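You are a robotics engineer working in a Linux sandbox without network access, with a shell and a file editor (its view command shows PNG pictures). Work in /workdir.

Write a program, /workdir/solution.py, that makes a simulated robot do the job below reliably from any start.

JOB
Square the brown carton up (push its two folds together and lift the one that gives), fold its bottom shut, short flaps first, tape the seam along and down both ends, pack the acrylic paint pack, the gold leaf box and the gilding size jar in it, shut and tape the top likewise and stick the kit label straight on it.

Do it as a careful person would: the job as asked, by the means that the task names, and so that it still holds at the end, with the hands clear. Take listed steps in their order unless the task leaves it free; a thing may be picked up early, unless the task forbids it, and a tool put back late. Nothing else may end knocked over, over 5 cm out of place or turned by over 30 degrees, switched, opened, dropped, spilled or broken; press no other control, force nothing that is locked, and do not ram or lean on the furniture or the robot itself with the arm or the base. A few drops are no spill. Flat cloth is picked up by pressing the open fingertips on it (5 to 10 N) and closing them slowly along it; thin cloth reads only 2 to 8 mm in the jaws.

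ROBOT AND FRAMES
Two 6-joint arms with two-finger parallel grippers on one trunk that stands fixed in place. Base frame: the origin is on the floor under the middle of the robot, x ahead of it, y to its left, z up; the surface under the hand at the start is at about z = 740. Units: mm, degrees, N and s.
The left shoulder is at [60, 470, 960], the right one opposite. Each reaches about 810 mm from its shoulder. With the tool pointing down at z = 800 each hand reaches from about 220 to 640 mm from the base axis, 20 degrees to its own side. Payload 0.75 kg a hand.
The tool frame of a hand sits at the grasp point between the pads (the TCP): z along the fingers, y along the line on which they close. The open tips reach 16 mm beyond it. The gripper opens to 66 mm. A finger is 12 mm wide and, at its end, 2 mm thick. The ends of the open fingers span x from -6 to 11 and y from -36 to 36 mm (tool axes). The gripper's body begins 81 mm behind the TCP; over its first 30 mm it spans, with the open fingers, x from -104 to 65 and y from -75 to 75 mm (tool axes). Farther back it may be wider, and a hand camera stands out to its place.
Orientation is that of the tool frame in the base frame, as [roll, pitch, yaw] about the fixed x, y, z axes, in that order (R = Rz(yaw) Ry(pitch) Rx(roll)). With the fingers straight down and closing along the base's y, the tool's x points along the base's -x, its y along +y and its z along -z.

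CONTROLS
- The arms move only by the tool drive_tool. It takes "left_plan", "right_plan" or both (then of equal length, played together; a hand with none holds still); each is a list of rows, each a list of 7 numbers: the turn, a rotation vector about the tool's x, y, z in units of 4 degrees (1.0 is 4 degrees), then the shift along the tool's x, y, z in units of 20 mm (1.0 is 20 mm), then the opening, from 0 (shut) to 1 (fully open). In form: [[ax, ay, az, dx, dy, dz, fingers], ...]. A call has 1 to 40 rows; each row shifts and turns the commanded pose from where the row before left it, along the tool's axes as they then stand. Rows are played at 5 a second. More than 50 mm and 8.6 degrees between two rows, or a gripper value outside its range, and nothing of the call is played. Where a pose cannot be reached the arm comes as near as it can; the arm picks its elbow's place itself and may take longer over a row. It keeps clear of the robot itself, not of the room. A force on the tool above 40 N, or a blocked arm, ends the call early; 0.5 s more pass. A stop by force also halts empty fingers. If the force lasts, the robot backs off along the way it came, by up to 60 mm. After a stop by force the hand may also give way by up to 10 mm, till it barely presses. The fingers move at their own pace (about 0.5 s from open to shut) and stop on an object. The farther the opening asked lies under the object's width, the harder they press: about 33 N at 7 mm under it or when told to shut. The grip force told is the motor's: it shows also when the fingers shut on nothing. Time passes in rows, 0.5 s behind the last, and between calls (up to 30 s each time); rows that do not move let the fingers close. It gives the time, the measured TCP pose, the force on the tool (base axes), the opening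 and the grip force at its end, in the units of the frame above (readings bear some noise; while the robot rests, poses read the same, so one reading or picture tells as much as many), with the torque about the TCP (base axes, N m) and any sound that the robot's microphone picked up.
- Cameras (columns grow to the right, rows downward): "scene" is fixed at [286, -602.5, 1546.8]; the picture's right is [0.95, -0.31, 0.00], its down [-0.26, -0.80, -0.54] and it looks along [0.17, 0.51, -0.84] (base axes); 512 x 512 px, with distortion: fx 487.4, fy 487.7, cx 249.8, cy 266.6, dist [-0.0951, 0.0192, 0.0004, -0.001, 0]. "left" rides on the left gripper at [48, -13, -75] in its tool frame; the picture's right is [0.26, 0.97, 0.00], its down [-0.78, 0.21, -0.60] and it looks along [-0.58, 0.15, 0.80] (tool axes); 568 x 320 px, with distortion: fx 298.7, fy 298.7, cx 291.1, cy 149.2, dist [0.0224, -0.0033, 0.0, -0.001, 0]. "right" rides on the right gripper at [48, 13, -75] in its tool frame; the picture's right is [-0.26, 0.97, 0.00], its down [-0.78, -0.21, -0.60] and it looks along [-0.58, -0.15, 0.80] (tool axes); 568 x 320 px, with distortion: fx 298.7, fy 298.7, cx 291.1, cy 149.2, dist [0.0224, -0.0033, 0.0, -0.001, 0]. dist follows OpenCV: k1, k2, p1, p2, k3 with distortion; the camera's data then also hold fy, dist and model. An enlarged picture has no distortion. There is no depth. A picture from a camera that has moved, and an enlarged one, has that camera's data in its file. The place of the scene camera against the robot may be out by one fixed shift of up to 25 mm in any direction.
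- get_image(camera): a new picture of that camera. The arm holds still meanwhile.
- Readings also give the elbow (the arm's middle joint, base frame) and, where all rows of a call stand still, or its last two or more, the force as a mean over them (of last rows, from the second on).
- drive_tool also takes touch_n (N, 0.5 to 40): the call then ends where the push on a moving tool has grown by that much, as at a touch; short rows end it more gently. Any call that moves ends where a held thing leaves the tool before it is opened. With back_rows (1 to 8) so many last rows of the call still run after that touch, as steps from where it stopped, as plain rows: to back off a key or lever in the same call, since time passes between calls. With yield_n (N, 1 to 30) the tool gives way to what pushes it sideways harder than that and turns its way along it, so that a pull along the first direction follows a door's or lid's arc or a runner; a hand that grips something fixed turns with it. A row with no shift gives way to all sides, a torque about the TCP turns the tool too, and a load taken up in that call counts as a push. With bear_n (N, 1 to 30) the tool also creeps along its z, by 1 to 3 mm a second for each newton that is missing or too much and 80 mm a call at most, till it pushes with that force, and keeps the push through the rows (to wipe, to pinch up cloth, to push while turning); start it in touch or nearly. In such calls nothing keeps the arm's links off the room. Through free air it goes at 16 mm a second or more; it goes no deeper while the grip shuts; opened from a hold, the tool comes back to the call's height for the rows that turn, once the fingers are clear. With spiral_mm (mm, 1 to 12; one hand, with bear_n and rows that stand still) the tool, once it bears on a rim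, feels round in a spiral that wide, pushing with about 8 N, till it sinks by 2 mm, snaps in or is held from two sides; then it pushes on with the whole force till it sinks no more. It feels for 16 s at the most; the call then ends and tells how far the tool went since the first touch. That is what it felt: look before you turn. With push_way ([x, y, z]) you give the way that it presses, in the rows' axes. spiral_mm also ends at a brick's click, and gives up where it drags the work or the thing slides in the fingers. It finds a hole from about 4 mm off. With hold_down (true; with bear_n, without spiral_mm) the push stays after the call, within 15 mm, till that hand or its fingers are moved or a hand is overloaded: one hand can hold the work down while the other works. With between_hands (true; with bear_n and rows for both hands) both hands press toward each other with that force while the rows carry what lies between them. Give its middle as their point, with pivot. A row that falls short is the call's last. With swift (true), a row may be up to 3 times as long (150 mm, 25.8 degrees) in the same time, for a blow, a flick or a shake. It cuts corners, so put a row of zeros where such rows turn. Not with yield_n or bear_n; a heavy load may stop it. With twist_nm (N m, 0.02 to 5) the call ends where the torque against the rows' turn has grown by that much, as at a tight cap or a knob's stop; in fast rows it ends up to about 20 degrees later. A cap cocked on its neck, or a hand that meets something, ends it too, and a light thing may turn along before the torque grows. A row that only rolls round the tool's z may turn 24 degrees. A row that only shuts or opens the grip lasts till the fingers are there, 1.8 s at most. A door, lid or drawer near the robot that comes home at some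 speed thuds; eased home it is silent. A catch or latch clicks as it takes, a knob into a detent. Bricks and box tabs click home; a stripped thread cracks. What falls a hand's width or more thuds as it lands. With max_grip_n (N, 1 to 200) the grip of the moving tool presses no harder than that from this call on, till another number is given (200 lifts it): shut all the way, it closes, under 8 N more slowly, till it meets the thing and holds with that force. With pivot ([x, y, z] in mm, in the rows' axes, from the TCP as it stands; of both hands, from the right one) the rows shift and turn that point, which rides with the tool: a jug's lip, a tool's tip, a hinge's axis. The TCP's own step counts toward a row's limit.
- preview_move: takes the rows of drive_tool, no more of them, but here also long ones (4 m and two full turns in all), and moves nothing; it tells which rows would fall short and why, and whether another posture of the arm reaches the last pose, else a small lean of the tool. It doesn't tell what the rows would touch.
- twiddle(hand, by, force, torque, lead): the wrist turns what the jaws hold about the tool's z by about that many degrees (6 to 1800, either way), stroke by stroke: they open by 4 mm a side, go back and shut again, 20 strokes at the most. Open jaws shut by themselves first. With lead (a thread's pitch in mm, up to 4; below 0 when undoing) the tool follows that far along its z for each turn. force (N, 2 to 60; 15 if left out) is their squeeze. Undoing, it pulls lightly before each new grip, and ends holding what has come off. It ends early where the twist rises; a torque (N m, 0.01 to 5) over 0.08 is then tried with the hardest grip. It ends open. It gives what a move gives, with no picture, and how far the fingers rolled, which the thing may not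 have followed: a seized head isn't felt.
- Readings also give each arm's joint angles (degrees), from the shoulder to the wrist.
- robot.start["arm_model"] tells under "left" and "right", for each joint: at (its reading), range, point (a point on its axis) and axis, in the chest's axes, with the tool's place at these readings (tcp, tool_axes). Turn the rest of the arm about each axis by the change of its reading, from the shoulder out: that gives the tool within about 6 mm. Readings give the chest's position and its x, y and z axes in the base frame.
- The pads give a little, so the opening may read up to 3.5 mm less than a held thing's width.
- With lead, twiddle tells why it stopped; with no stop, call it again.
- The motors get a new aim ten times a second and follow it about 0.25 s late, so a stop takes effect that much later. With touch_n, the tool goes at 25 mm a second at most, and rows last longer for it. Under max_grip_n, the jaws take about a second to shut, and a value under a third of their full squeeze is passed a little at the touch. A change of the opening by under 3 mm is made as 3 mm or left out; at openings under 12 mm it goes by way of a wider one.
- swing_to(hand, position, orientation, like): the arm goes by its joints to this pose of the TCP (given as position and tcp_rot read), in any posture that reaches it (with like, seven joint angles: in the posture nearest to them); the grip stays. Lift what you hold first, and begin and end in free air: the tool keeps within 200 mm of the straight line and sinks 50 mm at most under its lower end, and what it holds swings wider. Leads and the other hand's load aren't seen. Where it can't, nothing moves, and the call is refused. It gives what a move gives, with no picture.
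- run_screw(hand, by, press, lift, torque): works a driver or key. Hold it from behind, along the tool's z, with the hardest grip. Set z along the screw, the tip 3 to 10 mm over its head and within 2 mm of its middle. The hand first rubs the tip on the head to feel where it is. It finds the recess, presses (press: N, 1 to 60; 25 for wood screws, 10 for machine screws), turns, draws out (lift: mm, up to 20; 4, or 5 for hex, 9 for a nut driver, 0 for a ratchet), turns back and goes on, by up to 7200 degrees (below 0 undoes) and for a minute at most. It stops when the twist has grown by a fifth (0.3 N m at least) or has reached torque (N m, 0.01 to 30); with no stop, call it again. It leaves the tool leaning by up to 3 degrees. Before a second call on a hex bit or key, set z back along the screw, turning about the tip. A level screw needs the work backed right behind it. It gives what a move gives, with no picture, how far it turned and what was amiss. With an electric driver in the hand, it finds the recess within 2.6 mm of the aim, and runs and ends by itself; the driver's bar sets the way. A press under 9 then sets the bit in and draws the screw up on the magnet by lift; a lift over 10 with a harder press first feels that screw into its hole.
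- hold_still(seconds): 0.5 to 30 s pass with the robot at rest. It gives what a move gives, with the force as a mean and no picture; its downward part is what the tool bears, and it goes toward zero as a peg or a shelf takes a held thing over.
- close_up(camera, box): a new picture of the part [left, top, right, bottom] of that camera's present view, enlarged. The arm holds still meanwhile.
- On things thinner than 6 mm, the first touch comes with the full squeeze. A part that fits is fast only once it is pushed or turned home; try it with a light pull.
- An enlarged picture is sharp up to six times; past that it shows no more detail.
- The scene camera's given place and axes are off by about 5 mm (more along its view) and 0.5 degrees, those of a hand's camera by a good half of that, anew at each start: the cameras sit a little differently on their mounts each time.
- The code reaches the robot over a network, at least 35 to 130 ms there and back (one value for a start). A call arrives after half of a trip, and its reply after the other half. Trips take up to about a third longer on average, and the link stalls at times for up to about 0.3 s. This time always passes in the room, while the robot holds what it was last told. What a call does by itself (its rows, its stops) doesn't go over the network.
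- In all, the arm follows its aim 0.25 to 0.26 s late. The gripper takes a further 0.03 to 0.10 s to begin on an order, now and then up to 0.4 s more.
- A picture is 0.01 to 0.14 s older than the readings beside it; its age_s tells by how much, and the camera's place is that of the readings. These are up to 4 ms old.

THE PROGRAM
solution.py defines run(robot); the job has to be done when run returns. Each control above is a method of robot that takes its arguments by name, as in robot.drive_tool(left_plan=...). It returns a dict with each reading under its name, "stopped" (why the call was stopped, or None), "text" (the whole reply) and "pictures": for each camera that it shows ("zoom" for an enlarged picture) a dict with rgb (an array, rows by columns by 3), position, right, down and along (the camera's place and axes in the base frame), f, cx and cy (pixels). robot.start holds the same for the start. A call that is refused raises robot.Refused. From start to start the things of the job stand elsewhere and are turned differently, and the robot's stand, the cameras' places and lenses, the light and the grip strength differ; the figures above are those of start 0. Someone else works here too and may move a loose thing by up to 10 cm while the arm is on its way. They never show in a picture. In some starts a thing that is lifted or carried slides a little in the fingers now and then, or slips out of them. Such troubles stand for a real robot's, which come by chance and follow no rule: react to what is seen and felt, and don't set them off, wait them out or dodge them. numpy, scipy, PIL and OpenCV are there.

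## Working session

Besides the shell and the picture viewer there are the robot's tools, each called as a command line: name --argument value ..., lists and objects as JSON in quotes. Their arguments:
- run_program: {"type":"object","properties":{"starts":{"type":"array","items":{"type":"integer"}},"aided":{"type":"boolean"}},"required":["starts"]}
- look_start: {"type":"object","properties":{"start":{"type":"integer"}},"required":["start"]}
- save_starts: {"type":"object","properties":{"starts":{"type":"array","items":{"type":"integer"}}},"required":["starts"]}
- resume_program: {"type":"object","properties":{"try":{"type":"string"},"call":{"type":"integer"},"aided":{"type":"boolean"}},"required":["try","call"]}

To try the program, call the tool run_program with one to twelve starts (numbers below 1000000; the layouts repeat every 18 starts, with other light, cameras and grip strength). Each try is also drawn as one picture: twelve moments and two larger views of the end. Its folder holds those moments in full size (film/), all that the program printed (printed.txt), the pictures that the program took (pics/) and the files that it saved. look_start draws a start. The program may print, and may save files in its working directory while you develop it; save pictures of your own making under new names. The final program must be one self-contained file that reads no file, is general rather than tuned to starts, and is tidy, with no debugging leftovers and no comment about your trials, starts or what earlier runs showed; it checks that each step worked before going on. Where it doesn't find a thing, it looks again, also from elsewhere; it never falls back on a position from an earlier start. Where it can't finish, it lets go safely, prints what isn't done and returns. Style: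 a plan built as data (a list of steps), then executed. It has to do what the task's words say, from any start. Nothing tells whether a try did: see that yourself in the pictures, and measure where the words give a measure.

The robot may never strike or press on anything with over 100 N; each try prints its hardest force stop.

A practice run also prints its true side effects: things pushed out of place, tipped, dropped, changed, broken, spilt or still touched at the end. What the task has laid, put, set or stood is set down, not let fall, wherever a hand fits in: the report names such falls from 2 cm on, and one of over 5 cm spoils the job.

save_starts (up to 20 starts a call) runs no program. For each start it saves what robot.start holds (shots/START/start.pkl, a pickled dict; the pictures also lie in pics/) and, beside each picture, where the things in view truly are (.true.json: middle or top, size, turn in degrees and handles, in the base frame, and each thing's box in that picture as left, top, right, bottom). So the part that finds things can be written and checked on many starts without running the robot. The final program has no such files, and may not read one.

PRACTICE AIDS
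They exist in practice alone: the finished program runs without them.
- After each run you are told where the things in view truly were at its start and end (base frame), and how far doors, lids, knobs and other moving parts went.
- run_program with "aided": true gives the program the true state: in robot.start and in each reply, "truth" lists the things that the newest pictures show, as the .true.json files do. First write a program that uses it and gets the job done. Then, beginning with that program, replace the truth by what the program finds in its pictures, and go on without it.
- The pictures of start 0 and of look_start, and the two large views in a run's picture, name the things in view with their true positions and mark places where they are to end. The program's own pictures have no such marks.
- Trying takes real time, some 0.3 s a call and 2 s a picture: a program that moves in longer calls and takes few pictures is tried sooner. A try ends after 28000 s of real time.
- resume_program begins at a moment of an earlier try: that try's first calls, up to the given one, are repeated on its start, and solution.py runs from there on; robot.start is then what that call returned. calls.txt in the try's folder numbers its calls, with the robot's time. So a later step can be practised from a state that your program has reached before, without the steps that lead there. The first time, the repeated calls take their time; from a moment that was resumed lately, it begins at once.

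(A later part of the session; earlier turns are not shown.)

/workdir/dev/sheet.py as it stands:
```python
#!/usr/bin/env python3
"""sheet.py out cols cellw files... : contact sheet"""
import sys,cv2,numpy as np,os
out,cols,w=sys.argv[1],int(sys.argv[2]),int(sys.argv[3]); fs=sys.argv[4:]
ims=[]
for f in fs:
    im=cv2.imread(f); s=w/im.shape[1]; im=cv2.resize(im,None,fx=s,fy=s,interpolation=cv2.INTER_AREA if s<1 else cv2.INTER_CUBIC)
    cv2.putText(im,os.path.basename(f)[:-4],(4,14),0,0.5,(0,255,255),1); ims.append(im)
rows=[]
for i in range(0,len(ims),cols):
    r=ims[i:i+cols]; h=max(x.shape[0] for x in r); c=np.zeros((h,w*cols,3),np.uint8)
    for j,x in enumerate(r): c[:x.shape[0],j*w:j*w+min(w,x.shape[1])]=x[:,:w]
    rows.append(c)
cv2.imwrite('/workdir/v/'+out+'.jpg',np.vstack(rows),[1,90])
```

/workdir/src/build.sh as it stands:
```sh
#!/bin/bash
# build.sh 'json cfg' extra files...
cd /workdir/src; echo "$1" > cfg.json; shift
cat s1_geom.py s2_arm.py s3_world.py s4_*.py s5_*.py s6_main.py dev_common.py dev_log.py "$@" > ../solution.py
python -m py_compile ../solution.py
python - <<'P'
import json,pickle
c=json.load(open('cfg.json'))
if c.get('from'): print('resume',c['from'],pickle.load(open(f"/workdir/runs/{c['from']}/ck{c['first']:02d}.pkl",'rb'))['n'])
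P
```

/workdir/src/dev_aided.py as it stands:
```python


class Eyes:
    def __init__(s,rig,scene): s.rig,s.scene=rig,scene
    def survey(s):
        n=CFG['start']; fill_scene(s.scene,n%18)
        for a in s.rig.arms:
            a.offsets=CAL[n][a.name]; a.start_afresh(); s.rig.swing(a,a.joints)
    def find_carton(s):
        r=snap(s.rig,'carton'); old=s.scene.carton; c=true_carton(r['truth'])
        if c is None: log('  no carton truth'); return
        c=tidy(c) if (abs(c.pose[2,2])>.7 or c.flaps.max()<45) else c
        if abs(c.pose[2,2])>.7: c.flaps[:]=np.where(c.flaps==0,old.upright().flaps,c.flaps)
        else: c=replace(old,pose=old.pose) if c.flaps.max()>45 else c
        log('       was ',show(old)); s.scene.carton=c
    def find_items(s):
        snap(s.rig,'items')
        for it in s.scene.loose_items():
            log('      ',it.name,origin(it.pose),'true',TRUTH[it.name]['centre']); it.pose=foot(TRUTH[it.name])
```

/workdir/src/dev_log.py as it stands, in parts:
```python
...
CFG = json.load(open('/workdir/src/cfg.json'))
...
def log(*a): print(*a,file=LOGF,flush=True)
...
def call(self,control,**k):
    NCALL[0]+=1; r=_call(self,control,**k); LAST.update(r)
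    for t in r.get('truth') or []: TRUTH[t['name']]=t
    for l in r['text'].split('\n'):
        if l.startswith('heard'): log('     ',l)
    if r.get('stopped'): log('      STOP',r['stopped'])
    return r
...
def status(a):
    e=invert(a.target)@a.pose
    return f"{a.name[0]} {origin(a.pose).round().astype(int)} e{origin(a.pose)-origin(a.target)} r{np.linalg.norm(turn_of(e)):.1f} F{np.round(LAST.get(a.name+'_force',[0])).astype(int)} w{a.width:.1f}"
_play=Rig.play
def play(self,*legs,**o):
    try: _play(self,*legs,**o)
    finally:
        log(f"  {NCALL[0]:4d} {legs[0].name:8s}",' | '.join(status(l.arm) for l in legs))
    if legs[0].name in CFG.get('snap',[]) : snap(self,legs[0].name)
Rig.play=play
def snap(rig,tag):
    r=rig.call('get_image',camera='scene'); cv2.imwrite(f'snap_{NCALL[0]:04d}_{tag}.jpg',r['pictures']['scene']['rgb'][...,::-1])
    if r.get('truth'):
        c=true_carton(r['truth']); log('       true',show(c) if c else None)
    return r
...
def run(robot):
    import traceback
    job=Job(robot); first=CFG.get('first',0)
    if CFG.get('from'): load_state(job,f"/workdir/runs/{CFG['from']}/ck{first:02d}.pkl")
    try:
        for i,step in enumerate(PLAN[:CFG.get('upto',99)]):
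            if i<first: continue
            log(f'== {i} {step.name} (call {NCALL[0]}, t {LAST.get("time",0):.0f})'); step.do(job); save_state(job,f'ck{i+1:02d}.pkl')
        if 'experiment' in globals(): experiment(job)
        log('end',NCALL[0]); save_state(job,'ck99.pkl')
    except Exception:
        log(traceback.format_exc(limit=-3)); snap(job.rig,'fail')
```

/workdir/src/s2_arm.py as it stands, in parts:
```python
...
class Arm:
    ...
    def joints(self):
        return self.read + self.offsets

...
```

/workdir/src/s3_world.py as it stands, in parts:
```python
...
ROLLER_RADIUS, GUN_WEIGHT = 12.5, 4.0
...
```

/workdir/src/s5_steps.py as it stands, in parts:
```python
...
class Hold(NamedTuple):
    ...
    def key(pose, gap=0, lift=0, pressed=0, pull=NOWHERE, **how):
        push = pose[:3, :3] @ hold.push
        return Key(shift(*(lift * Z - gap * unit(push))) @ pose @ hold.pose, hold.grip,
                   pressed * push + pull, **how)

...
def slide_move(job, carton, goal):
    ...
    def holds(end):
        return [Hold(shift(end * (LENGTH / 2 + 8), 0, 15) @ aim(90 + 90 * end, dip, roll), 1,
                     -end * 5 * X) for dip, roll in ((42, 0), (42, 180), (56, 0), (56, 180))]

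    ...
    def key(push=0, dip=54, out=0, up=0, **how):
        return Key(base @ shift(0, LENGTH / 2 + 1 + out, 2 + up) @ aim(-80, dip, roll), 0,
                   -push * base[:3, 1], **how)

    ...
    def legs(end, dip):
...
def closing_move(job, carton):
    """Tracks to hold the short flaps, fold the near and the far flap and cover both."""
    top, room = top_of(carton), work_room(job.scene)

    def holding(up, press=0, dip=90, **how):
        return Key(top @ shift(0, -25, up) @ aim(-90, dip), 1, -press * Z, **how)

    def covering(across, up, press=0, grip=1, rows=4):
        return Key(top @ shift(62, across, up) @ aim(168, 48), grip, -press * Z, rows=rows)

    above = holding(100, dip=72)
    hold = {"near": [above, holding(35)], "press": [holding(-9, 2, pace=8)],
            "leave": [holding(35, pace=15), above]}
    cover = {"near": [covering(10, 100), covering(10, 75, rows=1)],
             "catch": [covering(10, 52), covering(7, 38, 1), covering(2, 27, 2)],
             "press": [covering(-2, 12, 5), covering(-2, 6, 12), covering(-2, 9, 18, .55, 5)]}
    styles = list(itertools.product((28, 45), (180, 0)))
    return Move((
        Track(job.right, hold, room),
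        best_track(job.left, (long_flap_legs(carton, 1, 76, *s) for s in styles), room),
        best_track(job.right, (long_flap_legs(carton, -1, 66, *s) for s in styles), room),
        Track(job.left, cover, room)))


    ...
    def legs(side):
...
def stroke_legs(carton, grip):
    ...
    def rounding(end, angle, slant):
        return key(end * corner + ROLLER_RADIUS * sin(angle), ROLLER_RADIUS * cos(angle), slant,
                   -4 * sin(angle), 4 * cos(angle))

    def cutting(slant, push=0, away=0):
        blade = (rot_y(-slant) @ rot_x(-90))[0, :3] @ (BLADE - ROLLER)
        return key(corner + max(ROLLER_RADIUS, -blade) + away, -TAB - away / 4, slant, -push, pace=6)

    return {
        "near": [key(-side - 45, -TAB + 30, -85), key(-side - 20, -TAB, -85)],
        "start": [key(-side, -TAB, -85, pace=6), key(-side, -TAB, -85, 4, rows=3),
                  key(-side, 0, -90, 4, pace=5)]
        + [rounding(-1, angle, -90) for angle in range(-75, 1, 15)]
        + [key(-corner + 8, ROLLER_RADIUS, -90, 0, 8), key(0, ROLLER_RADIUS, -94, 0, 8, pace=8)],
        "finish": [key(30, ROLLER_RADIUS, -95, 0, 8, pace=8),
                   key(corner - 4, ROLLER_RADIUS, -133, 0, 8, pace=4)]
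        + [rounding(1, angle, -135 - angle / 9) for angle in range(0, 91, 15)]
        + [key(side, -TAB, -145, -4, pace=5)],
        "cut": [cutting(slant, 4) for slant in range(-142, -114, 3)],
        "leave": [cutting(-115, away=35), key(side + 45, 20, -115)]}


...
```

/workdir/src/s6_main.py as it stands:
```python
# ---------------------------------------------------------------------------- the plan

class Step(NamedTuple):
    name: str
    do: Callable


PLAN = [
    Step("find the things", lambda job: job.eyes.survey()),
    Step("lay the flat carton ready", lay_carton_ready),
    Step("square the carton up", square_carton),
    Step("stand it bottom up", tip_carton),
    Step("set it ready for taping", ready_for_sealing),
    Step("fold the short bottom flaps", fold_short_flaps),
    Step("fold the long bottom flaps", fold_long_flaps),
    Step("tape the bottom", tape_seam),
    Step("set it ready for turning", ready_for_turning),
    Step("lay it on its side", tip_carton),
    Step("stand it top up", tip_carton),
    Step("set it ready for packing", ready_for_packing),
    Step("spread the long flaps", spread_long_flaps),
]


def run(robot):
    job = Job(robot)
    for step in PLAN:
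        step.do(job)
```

```bash
cd /workdir; cat runs/050_start13/log.txt | tail -n +18 | cut -c1-150
```

```text
    22 take     l [391 -76 757] e[ 0.5 -0.9  3. ] r0.2 F[-4  8 10] w0.0 | r [ 394 -315  758] e[ 4.5 -0.4  3.6] r0.6 F[-7  0 12] w0.0
    23 move     l [ 355 -109  755] e[0.4 1.1 1.1] r0.3 F[-5 11  8] w0.0 | r [ 361 -350  759] e[5.5 0.4 4.8] r0.9 F[6 2 0] w0.0
    25 leave    l [ 355 -109  820] e[ 0.1  1.3 -4.4] r0.1 F[ 0  2 -6] w0.0 | r [ 351 -353  825] e[-3.7 -2.9  0.8] r0.6 F[-2  0 -6] w0.0
       true ly [ 376.  -234.   746.2] x [  -0.1 -100.    -0.1] z [-100.     0.1    0.1] sh 2 fl [0. 0.]
       was  ly [ 375.  -235.   746.1] x [   0. -100.    0.] z [-100.   -0.    0.] sh 2 fl [0. 0.]
== 2 square the carton up (call 26, t 66)
    29 near     l [376 -35 756] e[0.2 2.1 1.3] r0.2 F[-5  8  5] w0.0 | r [ 374 -426  756] e[-1.8 -1.2 -0.3] r0.3 F[2 0 4] w0.0
    34 down     l [378 -49 744] e[1.3 1.4 2. ] r0.2 F[-6  9  4] w0.0 | r [ 377 -419  749] e[ 1.4 -1.4 -0.9] r0.3 F[ 0 -1  4] w0.0
    39 squeeze  l [379 -51 743] e[2.6 1.7 1.2] r0.2 F[-1 31 13] w0.0 | r [ 373 -419  749] e[-2.5 -3.6 -0.4] r0.4 F[  2 -30  -1] w0.0
    40 lift     l [373 -56 743] e[-3.4 -2.8  1.4] r0.5 F[ 4 -1 -1] w0.0 | r [ 376 -268  897] e[-0.   4.3  2.6] r1.1 F[-4 -5  2] w0.0
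    41 hold     r [ 376 -267  897] e[0.2 5.1 2.6] r1.1 F[-4 -5  9] w0.0
    42 leave    l [368  70 908] e[-8.1 -6.6 -4.5] r1.3 F[ 0  0 -6] w0.0
    43 bend     r [ 370 -163  855] e[-6.6  3.6 -1.2] r0.9 F[-6 -5  4] w0.0
    45 leave    r [ 373 -347  962] e[-3.2  7.3  1.4] r1.3 F[ 0  2 -5] w0.0
       true ly [ 366.4 -154.1  818.8] x [ -3.6 -99.9   0. ] z [-99.9   3.6   0.1] sh 91 fl [0. 0.]
       was  ly [ 376.1 -159.   818.5] x [  -0.1 -100.     0. ] z [-100.     0.1    0. ] sh 90 fl [0. 0.]
== 3 stand it bottom up (call 46, t 117)
    49 near     l [344 -26 844] e[1.6 0.9 1.2] r0.1 F[-4  4  6] w46.0 | r [ 334 -280  843] e[ 0.2 -0.9  0.2] r0.2 F[-2 -2  4] w48.6
    51 take     l [341 -43 842] e[-1.  -0.6 -0.3] r0.4 F[-2 12  5] w46.0 | r [ 336 -265  842] e[ 1.9 -0.8 -0.5] r0.4 F[ 4 -8  0] w48.8
    52 move     l [378  10 895] e[-0.9 -0.6  1.9] r0.8 F[-6 14  7] w46.0 | r [ 380 -212  895] e[ 1.  -1.3  2. ] r0.3 F[-5 -9  5] w48.4
    53 leave    l [377  38 933] e[-1.9 -2.8 -0.9] r0.6 F[ 6 -4 -6] w46.0 | r [ 379 -241  934] e[-0.4  0.4  0.5] r0.2 F[ 5  2 -6] w48.6
       true up [ 359.1 -103.   866.4] az 89.6 tilt 0 sh 90 fl [ 0. -0.  0.  0.] [ 0.  0.  0. -0.]
       was  up [ 355.  -100.   865.5] az 90.0 tilt 0 sh 91 fl [ 0. -0.  0.  0.] [-0.  0.  0. -0.]
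== 4 set it ready for taping (call 54, t 144)
    59 near     l [361  26 881] e[ 1.4  1.1 -0.2] r0.4 F[-6  6  1] w64.0 | r [ 358 -233  882] e[-0.2 -1.9  0.2] r0.2 F[ 2 -1  4] w63.6
    62 take     l [359  11 880] e[-0.6  0.8 -1.3] r0.5 F[-6 12  0] w64.0 | r [ 360 -215  882] e[1.7 1.  0.6] r0.5 F[-3 -7  1] w63.6
    63 move     l [300 -37 881] e[-1.6 -0.2  0. ] r0.5 F[-5 14  1] w64.0 | r [ 429 -222  882] e[1.1 1.7 1.9] r0.9 F[-6 -6  2] w63.6
    65 leave    l [284 -13 921] e[-1.4 -1.9  0.5] r0.6 F[  3 -10  -2] w64.0 | r [ 442 -244  920] e[-2.7  4.1 -1. ] r0.6 F[ 0  2 -5] w63.6
       true up [ 381.  -120.1  866.4] az 124.4 tilt 0 sh 89 fl [ 0. -0.  0.  0.] [ 0.  0.  1. -0.]
       was  up [ 365.  -130.   865.5] az 124.0 tilt 0 sh 90 fl [ 0. -0.  0.  0.] [-0.  0.  0. -0.]
== 5 fold the short bottom flaps (call 66, t 174)
    70 near     l [294 -20 974] e[ 0.2 -1.   1. ] r0.2 F[ 0 -2  4] w0.0 | r [ 443 -240  975] e[-0.5 -1.6  1.2] r0.3 F[ 1 -2  3] w0.0
    75 fold     l [333 -70 896] e[3.1 0.9 5.1] r0.8 F[  7 -14   2] w0.0 | r [ 406 -183  888] e[-2.1  2.6 -2.6] r0.4 F[2 6 3] w0.0
    77 leave    l [ 307  -32 1012] e[3.4 0.8 3.2] r0.6 F[  4 -10   0] w0.0 | r [ 432 -223 1008] e[-1.8  1.6 -1.2] r0.2 F[-11  -2  -2] w0.0
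       true up [ 382.  -122.3  866.1] az 124.2 tilt 0 sh 90 fl [ 0. 72.  0. 77.] [ 0.  0.  1. -0.]
       was  up [ 381.  -120.1  866.4] az 124.4 tilt 0 sh 89 fl [ 0. 78.  0. 78.] [-0.  0.  1. -0.]
== 6 fold the long bottom flaps (call 78, t 229)
    81 near     r [ 400 -109  953] e[-2.7 -0.5  1.4] r0.5 F[-9 -9 -2] w64.0 | l [256 -76 992] e[-1.2 -0.6 -1.2] r0.3 F[-3 10 -1] w33.9
    86 press    r [ 404 -110  910] e[ 1.6 -1.3  2.4] r0.2 F[0 0 4] w63.8
    87 in       l [271 -95 969] e[-0.3  1.1  0.4] r0.2 F[-5 11 -1] w33.9
    88 shut     l [271 -96 969] e[0.1 0.1 0.8] r0.2 F[-4  9  1] w2.4
    89 fold     l [312 -67 933] e[-1.7 -0.2  2.5] r0.7 F[ 0 -1  4] w2.9
    90 leave    r [ 404 -111 1017] e[ 1.7 -2.8  0.4] r0.2 F[9 8 3] w64.0
    92 near     r [ 510 -176  984] e[-0.3 -1.4 -0.6] r0.3 F[20  5  0] w31.9
    95 in       r [ 492 -148  967] e[-0.9  1.2 -1.6] r0.4 F[19  6 -1] w31.9
    96 shut     r [ 491 -148  967] e[-1.6  0.7 -1.3] r0.4 F[1 1 0] w2.4
    97 fold     r [ 458 -177  947] e[ 5.6 -0.8  7.5] r1.3 F[ 3 -1  8] w4.6
    98 leave    l [322 -13 941] e[-1.7  0.4  0.2] r1.0 F[ 6 -7 -4] w14.5
   100 near     l [340 -77 994] e[ 1.3 -0.6  2.4] r0.3 F[ 1 -2  3] w65.6
   105 catch    l [342 -77 955] e[-3.7 -4.7 11.5] r1.6 F[ 1 -2  7] w65.8
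   106 leave    r [ 461 -228  950] e[ 0.9  1.4 -0.2] r0.6 F[-1  0 -6] w14.3
   107 press    l [344 -72 932] e[-4.7 -1.7  6.5] r0.4 F[-1 -1  7] w37.2
       true up [ 381.5 -115.1  866. ] az 119.5 tilt 0 sh 88 fl [86. 90. 84. 90.] [ 0. -0. -1.  0.]
       was  up [ 382.  -122.3  866.1] az 124.2 tilt 0 sh 90 fl [90. 90. 90. 90.] [-0.  0.  1. -0.]
== 7 tape the bottom (call 108, t 300)
   110 near     r [ 369 -545  799] e[-1.7 -0.8 -2.3] r0.4 F[-4  1  2] w35.2
   115 in       r [ 394 -542  746] e[-1.1 -2.7 -0. ] r0.2 F[-8  0 10] w35.4
   116 shut     r [ 395 -542  747] e[-0.1 -2.2  0.1] r0.3 F[-7  1  6] w22.0
   117 lift     r [ 393 -539  832] e[-2.9  0.1 -4.1] r0.6 F[  0   1 -11] w21.8
   120 near     r [ 493 -264 1040] e[-2.2 -0.7 -3.1] r0.5 F[0 0 0] w21.8
      heard: rip, rip
   125 start    r [ 438 -151 1106] e[ 26.3 -30.   -1.8] r6.0 F[  2 -15  -3] w26.4
   126 up       l [347 -72 977] e[-1.4 -1.7  1.6] r0.6 F[-1  0 -4] w36.5
   128 near     l [402 -36 949] e[-0.4 -2.1  2.4] r0.4 F[ 2 -2  3] w0.0
   133 press    l [402 -30 914] e[ -0.2   4.  -11.3] r1.5 F[-6  6  0] w0.0
      heard: snap
   135 finish   r [ 302  100 1025] e[20.7 -9.3 26.4] r4.4 F[2 0 7] w22.0
   136 cut      r [ 334   38 1048] e[17.2 -8.6  5.1] r3.1 F[ 3 12 -4] w22.0
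   137 leave    r [ 307   74 1113] e[ 7.8 -3.3  1.9] r1.9 F[  2   1 -10] w22.2
   138 leave    l [406 -32 955] e[ 4.   2.5 -1.4] r0.9 F[ 0  1 -5] w0.0
   141 above    r [ 393 -539  765] e[-2.3  0.6 -1.4] r0.9 F[ 1 -1  2] w21.8
   146 down     r [ 393 -536  748] e[-2.7  3.6 -0.6] r1.2 F[-5  2  5] w22.0
   147 open     r [ 393 -536  745] e[-2.3  3.4 -1.3] r1.3 F[-3  2  2] w36.1
   148 leave    r [ 349 -547  847] e[-0.7  0.7  0.4] r0.5 F[ 6 -2 -3] w36.1
       true up [325.3 111.6 865.6] az 122.8 tilt 0 sh 91 fl [88. 90. 89. 90.] [1. 0. 1. 0.]
       was  up [ 381.5 -115.1  866. ] az 119.5 tilt 0 sh 88 fl [86. 90. 84. 90.] [-0.  0. -1. -0.]
== 8 set it ready for turning (call 149, t 402)
   151 near     l [423 209 799] e[ 0.5 -2.1  2.2] r0.2 F[ 2 -1  3] w63.6
   156 in       l [423 211 767] e[ 0.5 -0.1  1.5] r0.3 F[ 0 -1  3] w63.6
   157 shut     l [424 211 766] e[0.6 0.1 1. ] r0.5 F[-2  1  2] w46.2
   158 lift     l [424 212 835] e[ 1.2  0.9 -0.1] r0.4 F[-2  0 -6] w46.2
   161 near     l [426 393 778] e[ 0.9 -1.5 -0.6] r0.3 F[ 1 -1  3] w46.2
   166 down     l [427 394 767] e[ 2.4 -1.   1.1] r0.4 F[ 0 -1  3] w46.2
   167 open     l [427 394 766] e[ 2.3 -0.7  1. ] r0.4 F[-1  0  3] w57.2
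   168 leave    l [424 396 845] e[-0.5  0.8 -0.4] r0.2 F[-1  0 -6] w57.2
       true up [325.4 111.6 865.5] az 122.9 tilt 0 sh 91 fl [88. 90. 89. 90.] [1. 1. 1. 0.]
       acrylic paint pack [320. 199. 740.] true [360.0, 260.0, 754.0]
       gold leaf box [305. 366. 740.] true [305.0, 366.0, 756.0]
       gilding size jar [425. 395. 740.] true [433.0, 390.0, 761.0]
Traceback (most recent call last):
  File "solution.py", line 819, in make_way
    set_aside(job, blocking, moves)
    ~~~~~~~~~^^^^^^^^^^^^^^^^^^^^^^
  File "solution.py", line 1445, in set_aside
    feasible(pick, f"pick up the {item.name}")
    ~~~~~~~~^^^^^^^^^^^^^^^^^^^^^^^^^^^^^^^^^^
  File "solution.py", line 804, in feasible
    raise Trouble(f"no room or reach to {what}")
<run_path>.Trouble: no room or reach to pick up the acrylic paint pack

       true up [325.4 111.6 865.5] az 122.9 tilt 0 sh 91 fl [88. 90. 89. 90.] [1. 1. 1. 0.]
```

```bash
cd /workdir; ls runs/050_start13/film; sed -n 118,137p runs/050_start13/calls.txt | tr '\n' ';'; cat dev/e17.py 2>/dev/null | head -60; ls dev
```

```text
00_0s.png
01_36s.png
02_56s.png
03_80s.png
04_104s.png
05_131s.png
06_163s.png
07_204s.png
08_258s.png
09_318s.png
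10_402s.png
11_442s.png
118 326.7 s drive_tool;119 328.3 s drive_tool;120 329.6 s drive_tool;121 330.4 s drive_tool;122 331.3 s drive_tool;123 332.2 s drive_tool;124 333.0 s drive_tool;125 341.7 s drive_tool;126 343.6 s drive_tool;127 348.8 s drive_tool;128 349.8 s drive_tool;129 350.7 s drive_tool;130 351.5 s drive_tool;131 352.4 s drive_tool;132 353.2 s drive_tool;133 355.1 s drive_tool;134 363.7 s drive_tool;135 370.1 s drive_tool;136 374.8 s drive_tool;137 377.6 s drive_tool;def run(robot):
    b=Bot2(robot,CAL[13],pickle.load(open('/workdir/dev/s044.pkl','rb'))); h='right'
    T=top_of(cart(b,'stood','scene'))
    b.force['left']*=0; b.force[h]=np.zeros(3); p,R=b.true('left'); b.go('left',*b.aim['left'],n=2); b.go('left',p+60*Z,R); b.jump('left',A(330,420,1020),down(40))
    q=b.qd[h]+b.dq[h]; print(q)
    p,R=b.aim[h]; b.go(h,p+150*Z,R); print(b.qd[h])
    Rg=Rz(10); p,R=A(424,-516,769)+Rg@GRIP[0],Rg@GRIP[1]; q1=ik(h,p+200*Z,R); print(q1)
    q=A(-10,0,93,0,87,b.qd[h][5]); glide(b,h,q); q[5]=q1[5]; glide(b,h,q); glide(b,h,q1); gunsay(b,'over',GRIP)
    b.go(h,p+20*Z,R); b.settle(h); gunsay(b,'low',GRIP); print(b.truth['red tape gun'])
    b.go(h,p+3*Z,R,step=5); print(b.truth['red tape gun']); b.weight[h]=0; b.go(h,p,R,n=3); print(b.truth['red tape gun']); b.go(h,g=.55,n=3); print(b.truth['red tape gun'])
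    b.go(h,p-110*R[:,2],R); print(b.truth['red tape gun'])
    C=T.at(260,0,60); looker(b,'left',C,T.at(108,0,-30)); b.pic('left'); b.pic('scene')
    pickle.dump(b.state(),open('state.pkl','wb'))
007_start13.pkl
007_start8.pkl
col0.py
dry.py
e1.py
e10.py
e11.py
e12.py
e13.py
e14.py
e15.py
e16.py
e17.py
e18.py
e2.py
e3.py
e4.py
e5.py
e6.py
e7.py
e8.py
e9.py
grid.py
gun0.py
gun1.py
kin.py
lay.py
lib0.py
lib1.py
mk.sh
p.sh
s040.pkl
s042.pkl
s043.pkl
s044.pkl
s046.pkl
sheet.py
steps0.py
steps1.py
steps2.py
t.py
t2.py
t3.py
t4.py
t5.py
tape0.py
vis0.py
```

```bash
cd /workdir/src; python - <<'E'
s=open('dev_log.py').read()
s=s.replace('''def play(self,*legs,**o):
''','''def play(self,*legs,**o):
    if legs[0].name in CFG.get('split',[]) and len(legs[0].stretches)>1:
        k=CFG.get('chunk',1)
        for i in range(0,len(legs[0].stretches),k):
            play(self,*(l._replace(stretches=l.stretches[i:i+k]) for l in legs),**o)
        return
''')
s=s.replace('''    r=rig.call('get_image',camera='scene'); cv2.imwrite(f'snap_{NCALL[0]:04d}_{tag}.jpg',r['pictures']['scene']['rgb'][...,::-1])
''','''    if 'zoom' in CFG and tag not in('carton','items'): r=rig.call('close_up',camera='scene',box=CFG['zoom']); im=r['pictures']['zoom']
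    else: r=rig.call('get_image',camera='scene'); im=r['pictures']['scene']
    cv2.imwrite(f'snap_{NCALL[0]:04d}_{tag}.jpg',im['rgb'][...,::-1])
''')
s=s.replace('''w{a.width:.1f}"''','''w{a.width:.1f}"+(f' q{a.joints.round().astype(int)} dq{(a.joints-a.row[:6]).round().astype(int)}' if CFG.get('q') else '')''')
s=s.replace('''        if 'experiment' in''','''            if NCALL[0]>CFG.get('calls',1e9): break
        if 'experiment' in''')
s=s.replace('''    NCALL[0]+=1; r=_call''','''    if NCALL[0]==CFG.get('calls'): NCALL[0]+=1; raise RuntimeError('enough')
    NCALL[0]+=1; r=_call''')
open('dev_log.py','w').write(s)
E
./build.sh '{"start":13,"from":"050_start13","first":7,"upto":8,"split":["start"],"snap":["start"],"q":1,"zoom":[120,130,400,410],"calls":148}' dev_aided.py; cat ../dev/tape0.py | head -50
```

```text
resume 050_start13 108
def stroke_way(d=40,fe=4,ft=8):
    """(s, z, gun angle, force along s, force down)"""
    r=12.5; h=108.5; arc=lambda c,ts,a,f:[(c+r*math.sin(math.radians(t)),r*math.cos(math.radians(t)),a,-f*math.sin(math.radians(t)),f*math.cos(math.radians(t))) for t in ts]
    W=[(-h-r-k,-d,-85,f,0) for k,f in((28,0),(18,0),(10,0),(4,0),(0,0),(0,fe/2),(0,fe),(0,fe))]
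    W+=[(-h-r,z,-85+5*(-1-z/d),fe,0) for z in np.arange(-d+5,0,5)]+arc(-h,range(-90,1,15),-90,fe)
    W+=[(s,r,-90-5*(s+h)/140,0,ft) for s in np.arange(-h+8,32,8)]
    W+=[(s,r,-95-40*(s-30)/78,0,ft) for s in np.arange(34,h,4)]
    W+=[(s,z,-135-10*i/6,fs,fz) for i,(s,z,_,fs,fz) in enumerate(arc(h,range(0,91,15),0,fe))]
    W+=[(h+r,z,-145,-fe,0) for z in np.arange(-5,-d-6,-5)]
    return np.array(W)
seen=set()
def news(b):
    for t in b.last['truth']:
        if t['name'] not in seen and 'carton' not in t['name'] or 'tape' in t['name'] and 'gun' not in t['name']: seen.add(t['name']); print('NEW',t)

def heard(b): return [l for l in b.last['text'].split('\n') if l.startswith('heard')]
def roll_on(b,T,W,Q,cuts,grip=GRIP):
    h='right'; F=[T.R@A(fs,0,-fz) for *_,fs,fz in W]
    for i,j in zip(cuts,cuts[1:]):
        r=run_q(b,h,Q[i:j],F[i:j]); c=true_carton(r['truth']); p,R=b.true(h); Rg=R@grip[1].T
        print(j,'want',W[j-1],'roller',T.R.T@(p+Rg@(ROLLER-grip[0])-T.at(0,0,3.5)),'F',T.R.T@r['right_force'],heard(b),'carton',T.R.T@(c['mid']-T.m),'%.1f'%(top_of(c).az-T.az),c['bot'][[0,2]]); news(b)
```

resume_program --try "050_start13" --call 108 --aided true

```text
start 13: the program ran to its end; ended at 357 s after 41 calls; force stops 0; side effects: kit gun is still touched; picture: runs/051_start13/film.png
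truly, at the start (base frame, mm): brown carton middle [410.0, -125.0, 742.0], turned -90.0 degrees; acrylic paint pack middle [320.0, 199.0, 754.0], turned 149.0 degrees; brown carton inside top [365.0, -125.0, 818.0], turned -90.0 degrees; gold leaf box middle [301.0, 39.0, 756.0], turned 50.0 degrees; gilding size jar middle [423.0, 211.0, 760.0], turned 166.0 degrees; kit label middle [505.0, 90.0, 815.0], turned -90.0 degrees; brown carton left bottom flap middle [325.0, -95.0, 748.0], turned to 0.0 degrees (shut 90.0, open 0.0); brown carton front bottom flap middle [321.0, -125.0, 742.0], turned to 0.0 degrees (shut 90.0, open 0.0); brown carton left wall middle [410.0, -95.0, 748.0], turned to 2.0 degrees (shut 90.0, open 0.0); brown carton back bottom flap middle [321.0, -275.0, 751.0], turned to 0.0 degrees (shut 90.0, open 0.0); brown carton back wall middle [410.0, -275.0, 751.0], turned to 178.0 degrees (shut 90.0, open 0.0); brown carton right bottom flap middle [325.0, -305.0, 744.0], turned to -0.0 degrees (shut 90.0, open 0.0); brown carton left top flap middle [495.0, -95.0, 748.0], turned to 0.0 degrees (shut 90.0, open 0.0); label feeder middle [531.0, 90.0, 777.0], turned -90.0 degrees; brown carton front top flap middle [499.0, -125.0, 742.0], turned to 0.0 degrees (shut 90.0, open 0.0); brown carton right wall middle [410.0, -305.0, 744.0], turned to 2.0 degrees (shut 90.0, open 0.0)
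truly, at the end (base frame, mm): brown carton middle [313.0, -145.0, 866.0], turned -59.0 degrees; acrylic paint pack middle [320.0, 199.0, 754.0], turned 149.0 degrees; brown carton inside top [379.0, -106.0, 911.0], turned -59.0 degrees; gold leaf box middle [305.0, 366.0, 756.0], turned 0.0 degrees; gilding size jar middle [423.0, 211.0, 760.0], turned 166.0 degrees; kit label middle [505.0, 90.0, 815.0], turned -90.0 degrees; red tape gun middle [400.0, -142.0, 1077.0], turned -39.0 degrees; brown carton back bottom flap middle [416.0, -91.0, 918.0], turned to 88.3 degrees (shut 90.0, open 0.0); brown carton back wall middle [448.0, -72.0, 866.0], turned to 92.6 degrees (shut 90.0, open 0.0); brown carton left wall middle [326.0, -17.0, 866.0], turned to 87.4 degrees (shut 90.0, open 0.0); brown carton front bottom flap middle [346.0, -126.0, 918.0], turned to 88.3 degrees (shut 90.0, open 0.0); brown carton right bottom flap middle [417.0, -167.0, 913.0], turned to 89.7 degrees (shut 90.0, open 0.0); brown carton left top flap middle [326.0, -17.0, 782.0], turned to -0.0 degrees (shut 90.0, open 0.0); brown carton right wall middle [436.0, -200.0, 866.0], turned to 87.4 degrees (shut 90.0, open 0.0); brown carton front top flap middle [313.0, -145.0, 778.0], turned to -0.8 degrees (shut 90.0, open 0.0); brown carton right top flap middle [436.0, -200.0, 782.0], turned to 0.0 degrees (shut 90.0, open 0.0)
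truly, parts that move: brown carton left bottom flap turns from 90 (shut) to 0 (open) degrees: 0 at the start, 0 to 119.9 on the way, 89.6 at the end; brown carton front bottom flap turns from 90 (shut) to 0 (open) degrees: 0 at the start, 0 to 88.3 on the way, 88.3 at the end; brown carton left wall turns from 90 (shut) to 0 (open) degrees: 2 at the start, 2 to 134.9 on the way, 87.4 at the end; brown carton back bottom flap turns from 90 (shut) to 0 (open) degrees: 0 at the start, -0.2 to 88.4 on the way, 88.3 at the end; brown carton back wall turns from 90 (shut) to 0 (open) degrees: 178 at the start, 45.1 to 178 on the way, 92.6 at the end; brown carton right bottom flap turns from 90 (shut) to 0 (open) degrees: -0 at the start, -0 to 128.5 on the way, 89.7 at the end; brown carton left top flap turns from 90 (shut) to 0 (open) degrees: 0 at the start, 0 to 0 on the way, -0 at the end; brown carton front top flap turns from 90 (shut) to 0 (open) degrees: 0 at the start, -1 to 3.5 on the way, -0.8 at the end
```

```bash
cd /workdir; cat runs/051_start13/log.txt | tail -n +6 | head -28| cut -c1-170; python dev/sheet.py a 4 400 $(ls runs/051_start13/snap*start.jpg | sed -n '1p;2p;3p;4p;6p;8p;10p;11p')
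```

```text
   120 near     r [ 493 -264 1040] e[-1.6 -1.4 -3.5] r0.5 F[ 0 -1  0] w21.8 q[ 21  -8 124  86   9 -86] dq[0 0 0 0 0 0]
   123 start    r [ 487 -248 1045] e[ 2.  -1.   2.6] r0.5 F[10  2 -4] w21.8 q[ 25  -8 124  90   6 -89] dq[ 0  0  0 -1  0  0]
       true up [ 381.6 -114.6  866. ] az 119.7 tilt 0 sh 88 fl [86. 90. 84. 90.] [ 0. -0. -1.  0.]
      heard: rip
   125 start    r [ 485 -245 1046] e[ 1.8 -2.4  1.4] r1.0 F[ 5 -3 -4] w22.0 q[ 26  -8 124  86   3 -84] dq[ 0  0  0  4  0 -3]
       true up [ 382.3 -113.5  865.6] az 120.3 tilt 0 sh 88 fl [86. 90. 84. 90.] [ 0. -0. -1.  0.]
      heard: rip, rip
   127 start    r [ 478 -238 1097] e[-1.7  1.6  4.7] r1.7 F[ 3 -2 -8] w22.0 q[ 28 -13 118  15   9 -13] dq[ 0  0  0  1 -1  1]
       true up [ 382.8 -112.3  865.6] az 121.1 tilt 0 sh 88 fl [87. 90. 85. 90.] [ 0. -0. -1.  0.]
   129 start    r [ 476 -236 1098] e[-2.1  2.6  2. ] r1.0 F[ 2 -1 -9] w22.0 q[ 29 -13 118  11   9  -9] dq[0 0 0 1 0 0]
       true up [ 382.8 -112.3  865.6] az 121.1 tilt 0 sh 88 fl [87. 90. 85. 90.] [ 0. -0. -1.  0.]
   131 start    r [ 475 -235 1099] e[-1.9  1.8  0.3] r0.7 F[ 3 -2 -9] w22.0 q[ 29 -13 118   5  10  -4] dq[0 0 0 1 0 0]
       true up [ 382.8 -112.3  865.6] az 121.1 tilt 0 sh 88 fl [87. 90. 85. 90.] [ 0. -0. -1.  0.]
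   133 start    r [ 474 -232 1101] e[-1.6  1.7 -0.7] r0.4 F[  3  -2 -10] w22.0 q[ 30 -13 117  -2  10   2] dq[ 0  0  0 -2 -1  2]
       true up [ 382.8 -112.3  865.6] az 121.1 tilt 0 sh 88 fl [87. 90. 85. 90.] [ 0. -0. -1.  0.]
   135 start    r [ 473 -230 1103] e[-1.   0.4 -0.5] r0.1 F[ 2  0 -9] w22.0 q[ 31 -13 117  -5  11   5] dq[ 0  0  0 -1  0  1]
       true up [ 382.8 -112.1  865.6] az 121.0 tilt 0 sh 88 fl [87. 90. 85. 90.] [ 0. -0. -1.  0.]
   137 start    r [ 472 -229 1106] e[-0.1 -1.4  0.9] r0.3 F[ 3 -1 -6] w22.0 q[ 31 -13 117  -8  11   8] dq[0 0 0 0 0 0]
       true up [ 382.8 -112.1  865.6] az 121.0 tilt 0 sh 88 fl [87. 90. 85. 90.] [ 0. -0. -1.  0.]
   139 start    r [ 471 -226 1107] e[ 0.7 -2.4  0.9] r0.8 F[ 1 -2 -9] w22.0 q[ 32 -13 117 -15  12  15] dq[ 0  0  0 -2  0  1]
       true up [ 382.8 -112.1  865.6] az 121.0 tilt 0 sh 88 fl [87. 90. 85. 90.] [ 0. -0. -1.  0.]
   141 start    r [ 470 -225 1107] e[ 3.  -7.1  1.4] r1.5 F[ 2 -5 -5] w22.0 q[ 33 -13 116 -18  12  18] dq[-1  0  0 -1  0 -1]
       true up [ 382.8 -112.1  865.6] az 121.0 tilt 0 sh 88 fl [87. 90. 85. 90.] [ 0. -0. -1.  0.]
      heard: rip, rip
   143 start    r [ 412 -120 1110] e[0.3 0.9 3.1] r0.7 F[-2 -6 -1] w22.0 q[ 55  -7 110 -62  29  67] dq[ 0  0  0 -1  0  1]
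       true up [ 380.8 -108.5  865.4] az 121.0 tilt 0 sh 87 fl [88. 90. 88. 90.] [ 0. -0. -1.  0.]
      heard: rip
   145 up       l [347 -71 978] e[-2.  -1.3  2.2] r0.6 F[ 0  0 -5] w36.5 q[ 60  24  80  10  34 -14] dq[0 0 0 0 0 0]
```

View /workdir/v/a.jpg

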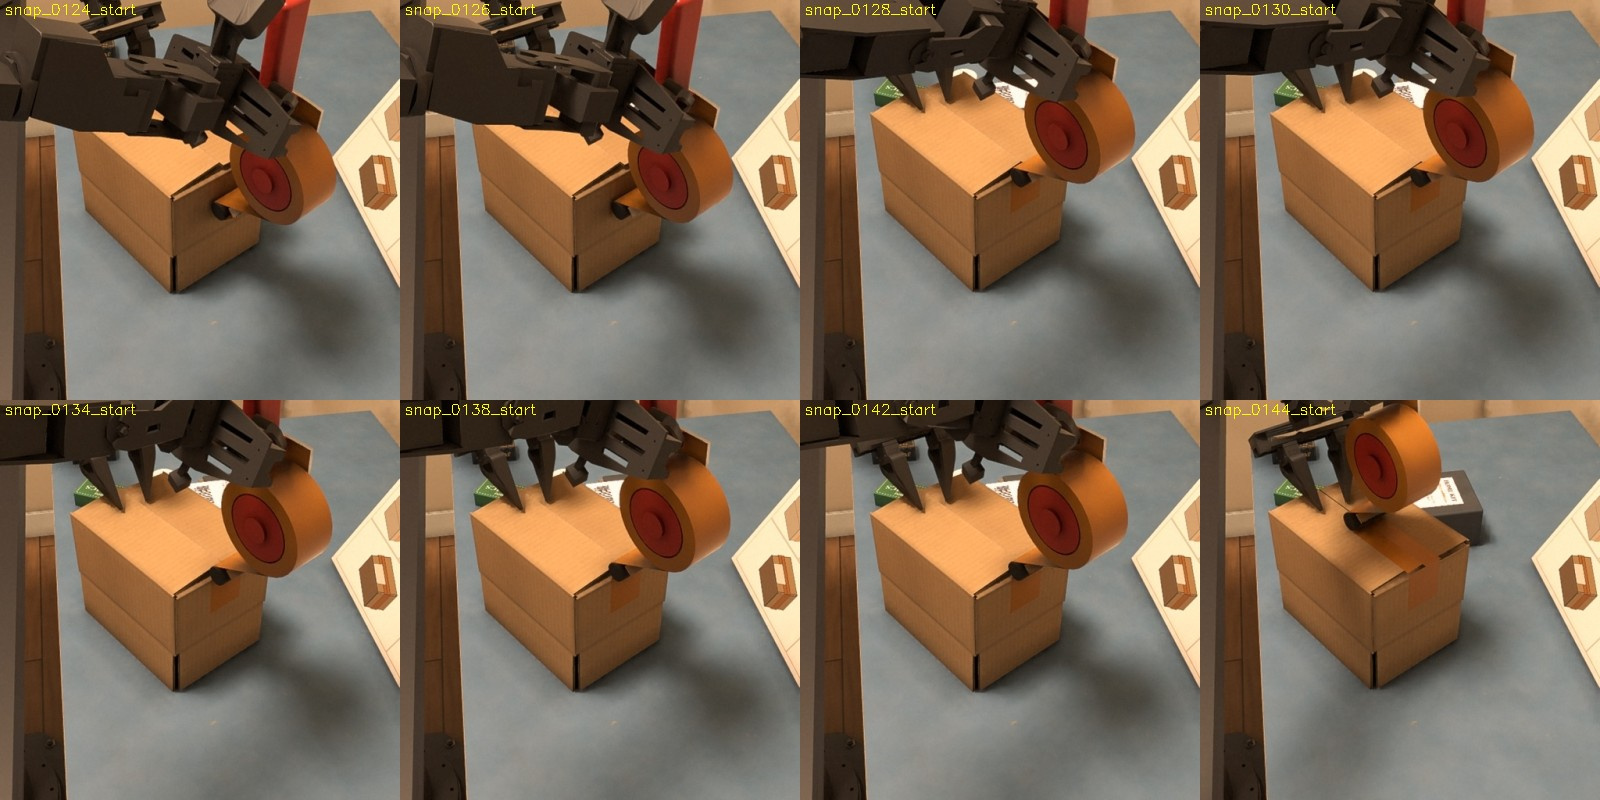

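```bash
cd /workdir/src; python - <<'E'
s=open('s5_steps.py').read()
s=s.replace("-end * 5 * X) for dip, roll","-end * 8 * X) for dip, roll")
s=s.replace("covering(-2, 9, 18, .55, 5)]}","covering(-2, 9, 28, .8, 5)]}")
s=s.replace('''        + [rounding(-1, angle, -90) for angle in range(-75, 1, 15)]
        + [key(-corner + 8, ROLLER_RADIUS, -90, 0, 8), key(0, ROLLER_RADIUS, -94, 0, 8, pace=8)],''','''        + [key(-corner + along, up, -90, push, press, rows=2) for along, up, push, press in (
            (-11, 8, 3, 0), (-8, 14, 2, 0), (-3, 17, 1, 0), (3, 16, 0, 3), (8, 13, 0, 8))]
        + [key(0, ROLLER_RADIUS, -94, 0, 8, pace=8)],''')
open('s5_steps.py','w').write(s)
s=open('dev_log.py').read()
s=s.replace('''    finally:
        log(''','''    finally:
        if legs[0].name not in CFG.get('mute',['near','leave','in','shut','open','above','up']): log(''')
open('dev_log.py','w').write(s)
E
./build.sh '{"start":13,"from":"050_start13","first":4,"snap":["cut"]}' dev_aided.py
```

```text
resume 050_start13 54
```

resume_program --try "050_start13" --call 54 --aided true

```text
start 13: the program ran to its end; ended at 174 s after 12 calls; force stops 0; side effects: none; picture: runs/052_start13/film.png
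truly, at the start (base frame, mm): brown carton middle [410.0, -125.0, 742.0], turned -90.0 degrees; acrylic paint pack middle [320.0, 199.0, 754.0], turned 149.0 degrees; brown carton inside top [365.0, -125.0, 818.0], turned -90.0 degrees; gold leaf box middle [301.0, 39.0, 756.0], turned 50.0 degrees; gilding size jar middle [423.0, 211.0, 760.0], turned 166.0 degrees; kit label middle [505.0, 90.0, 815.0], turned -90.0 degrees; brown carton left bottom flap middle [325.0, -95.0, 748.0], turned to 0.0 degrees (shut 90.0, open 0.0); brown carton front bottom flap middle [321.0, -125.0, 742.0], turned to 0.0 degrees (shut 90.0, open 0.0); brown carton left wall middle [410.0, -95.0, 748.0], turned to 2.0 degrees (shut 90.0, open 0.0); brown carton back bottom flap middle [321.0, -275.0, 751.0], turned to 0.0 degrees (shut 90.0, open 0.0); brown carton back wall middle [410.0, -275.0, 751.0], turned to 178.0 degrees (shut 90.0, open 0.0); brown carton right bottom flap middle [325.0, -305.0, 744.0], turned to -0.0 degrees (shut 90.0, open 0.0); brown carton left top flap middle [495.0, -95.0, 748.0], turned to 0.0 degrees (shut 90.0, open 0.0); label feeder middle [531.0, 90.0, 777.0], turned -90.0 degrees; brown carton front top flap middle [499.0, -125.0, 742.0], turned to 0.0 degrees (shut 90.0, open 0.0); brown carton right wall middle [410.0, -305.0, 744.0], turned to 2.0 degrees (shut 90.0, open 0.0)
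truly, at the end (base frame, mm): brown carton middle [353.0, -134.0, 866.0], turned -31.0 degrees; acrylic paint pack middle [320.0, 199.0, 754.0], turned 149.0 degrees; gold leaf box middle [305.0, 366.0, 756.0], turned 0.0 degrees; gilding size jar middle [423.0, 211.0, 760.0], turned 166.0 degrees; kit label middle [505.0, 90.0, 815.0], turned -90.0 degrees; brown carton left bottom flap middle [324.0, -35.0, 951.0], turned to -0.0 degrees (shut 90.0, open 0.0); brown carton left wall middle [324.0, -35.0, 866.0], turned to 64.8 degrees (shut 90.0, open 0.0); brown carton right bottom flap middle [507.0, -145.0, 951.0], turned to 0.0 degrees (shut 90.0, open 0.0); brown carton right wall middle [507.0, -145.0, 866.0], turned to 64.8 degrees (shut 90.0, open 0.0); brown carton front bottom flap middle [353.0, -134.0, 955.0], turned to 0.0 degrees (shut 90.0, open 0.0); brown carton left top flap middle [324.0, -35.0, 782.0], turned to 0.0 degrees (shut 90.0, open 0.0); brown carton right top flap middle [507.0, -145.0, 782.0], turned to -0.0 degrees (shut 90.0, open 0.0); brown carton back bottom flap middle [478.0, -46.0, 955.0], turned to 0.0 degrees (shut 90.0, open 0.0); brown carton front top flap middle [353.0, -133.0, 778.0], turned to 0.7 degrees (shut 90.0, open 0.0); brown carton back wall middle [478.0, -46.0, 866.0], turned to 115.2 degrees (shut 90.0, open 0.0); red tape gun middle [424.0, -516.0, 769.0], turned 10.0 degrees
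truly, parts that move: brown carton left bottom flap turns from 90 (shut) to 0 (open) degrees: 0 at the start, 0 to 0 on the way, -0 at the end; brown carton front bottom flap turns from 90 (shut) to 0 (open) degrees: 0 at the start, 0 to 0 on the way, 0 at the end; brown carton left wall turns from 90 (shut) to 0 (open) degrees: 2 at the start, 2 to 134.9 on the way, 64.8 at the end; brown carton back bottom flap turns from 90 (shut) to 0 (open) degrees: 0 at the start, 0 to 0 on the way, 0 at the end; brown carton back wall turns from 90 (shut) to 0 (open) degrees: 178 at the start, 45.1 to 178 on the way, 115.2 at the end; brown carton right bottom flap turns from 90 (shut) to 0 (open) degrees: -0 at the start, -0 to -0 on the way, 0 at the end; brown carton left top flap turns from 90 (shut) to 0 (open) degrees: 0 at the start, 0 to 0 on the way, 0 at the end; brown carton front top flap turns from 90 (shut) to 0 (open) degrees: 0 at the start, 0 to 3.5 on the way, 0.7 at the end
```

```bash
cd /workdir; cat runs/052_start13/log.txt | grep -v "was " | cut -c1-150
```

```text
== 4 set it ready for taping (call 54, t 0)
    61 take     l [358  11 880] e[-2.3  0.5 -1.8] r0.5 F[-5 13  1] w64.0 | r [ 359 -215  881] e[ 0.6  1.  -0.1] r0.2 F[-1 -8  0] w63.6
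    62 move     l [305 -39 883] e[ 3.1 -2.3  2.6] r1.4 F[-3 10 -1] w64.0 | r [ 417 -209  882] e[-11.1  14.7   1.9] r2.1 F[-8 -3  1] w63.6
       true up [415.5 -89.9 866.3] az 149.5 tilt 0 sh 65 fl [ 0. -0.  0.  0.] [ 1.  0.  1. -0.]
== 5 fold the short bottom flaps (call 65, t 173)
Traceback (most recent call last):
  File "solution.py", line 1612, in run
    log(f'== {i} {step.name} (call {NCALL[0]}, t {LAST.get("time",0):.0f})'); step.do(job); save_state(job,f'ck{i+1:02d}.pkl')
                                                                              ~~~~~~~^^^^^
  File "solution.py", line 1082, in fold_short_flaps
    move = feasible(short_flap_move(job, job.scene.carton), "fold the short flaps")
  File "solution.py", line 804, in feasible
    raise Trouble(f"no room or reach to {what}")
<run_path>.Trouble: no room or reach to fold the short flaps

       true up [415.5 -89.9 866.3] az 149.5 tilt 0 sh 65 fl [ 0. -0.  0.  0.] [ 1.  0.  1. -0.]
```

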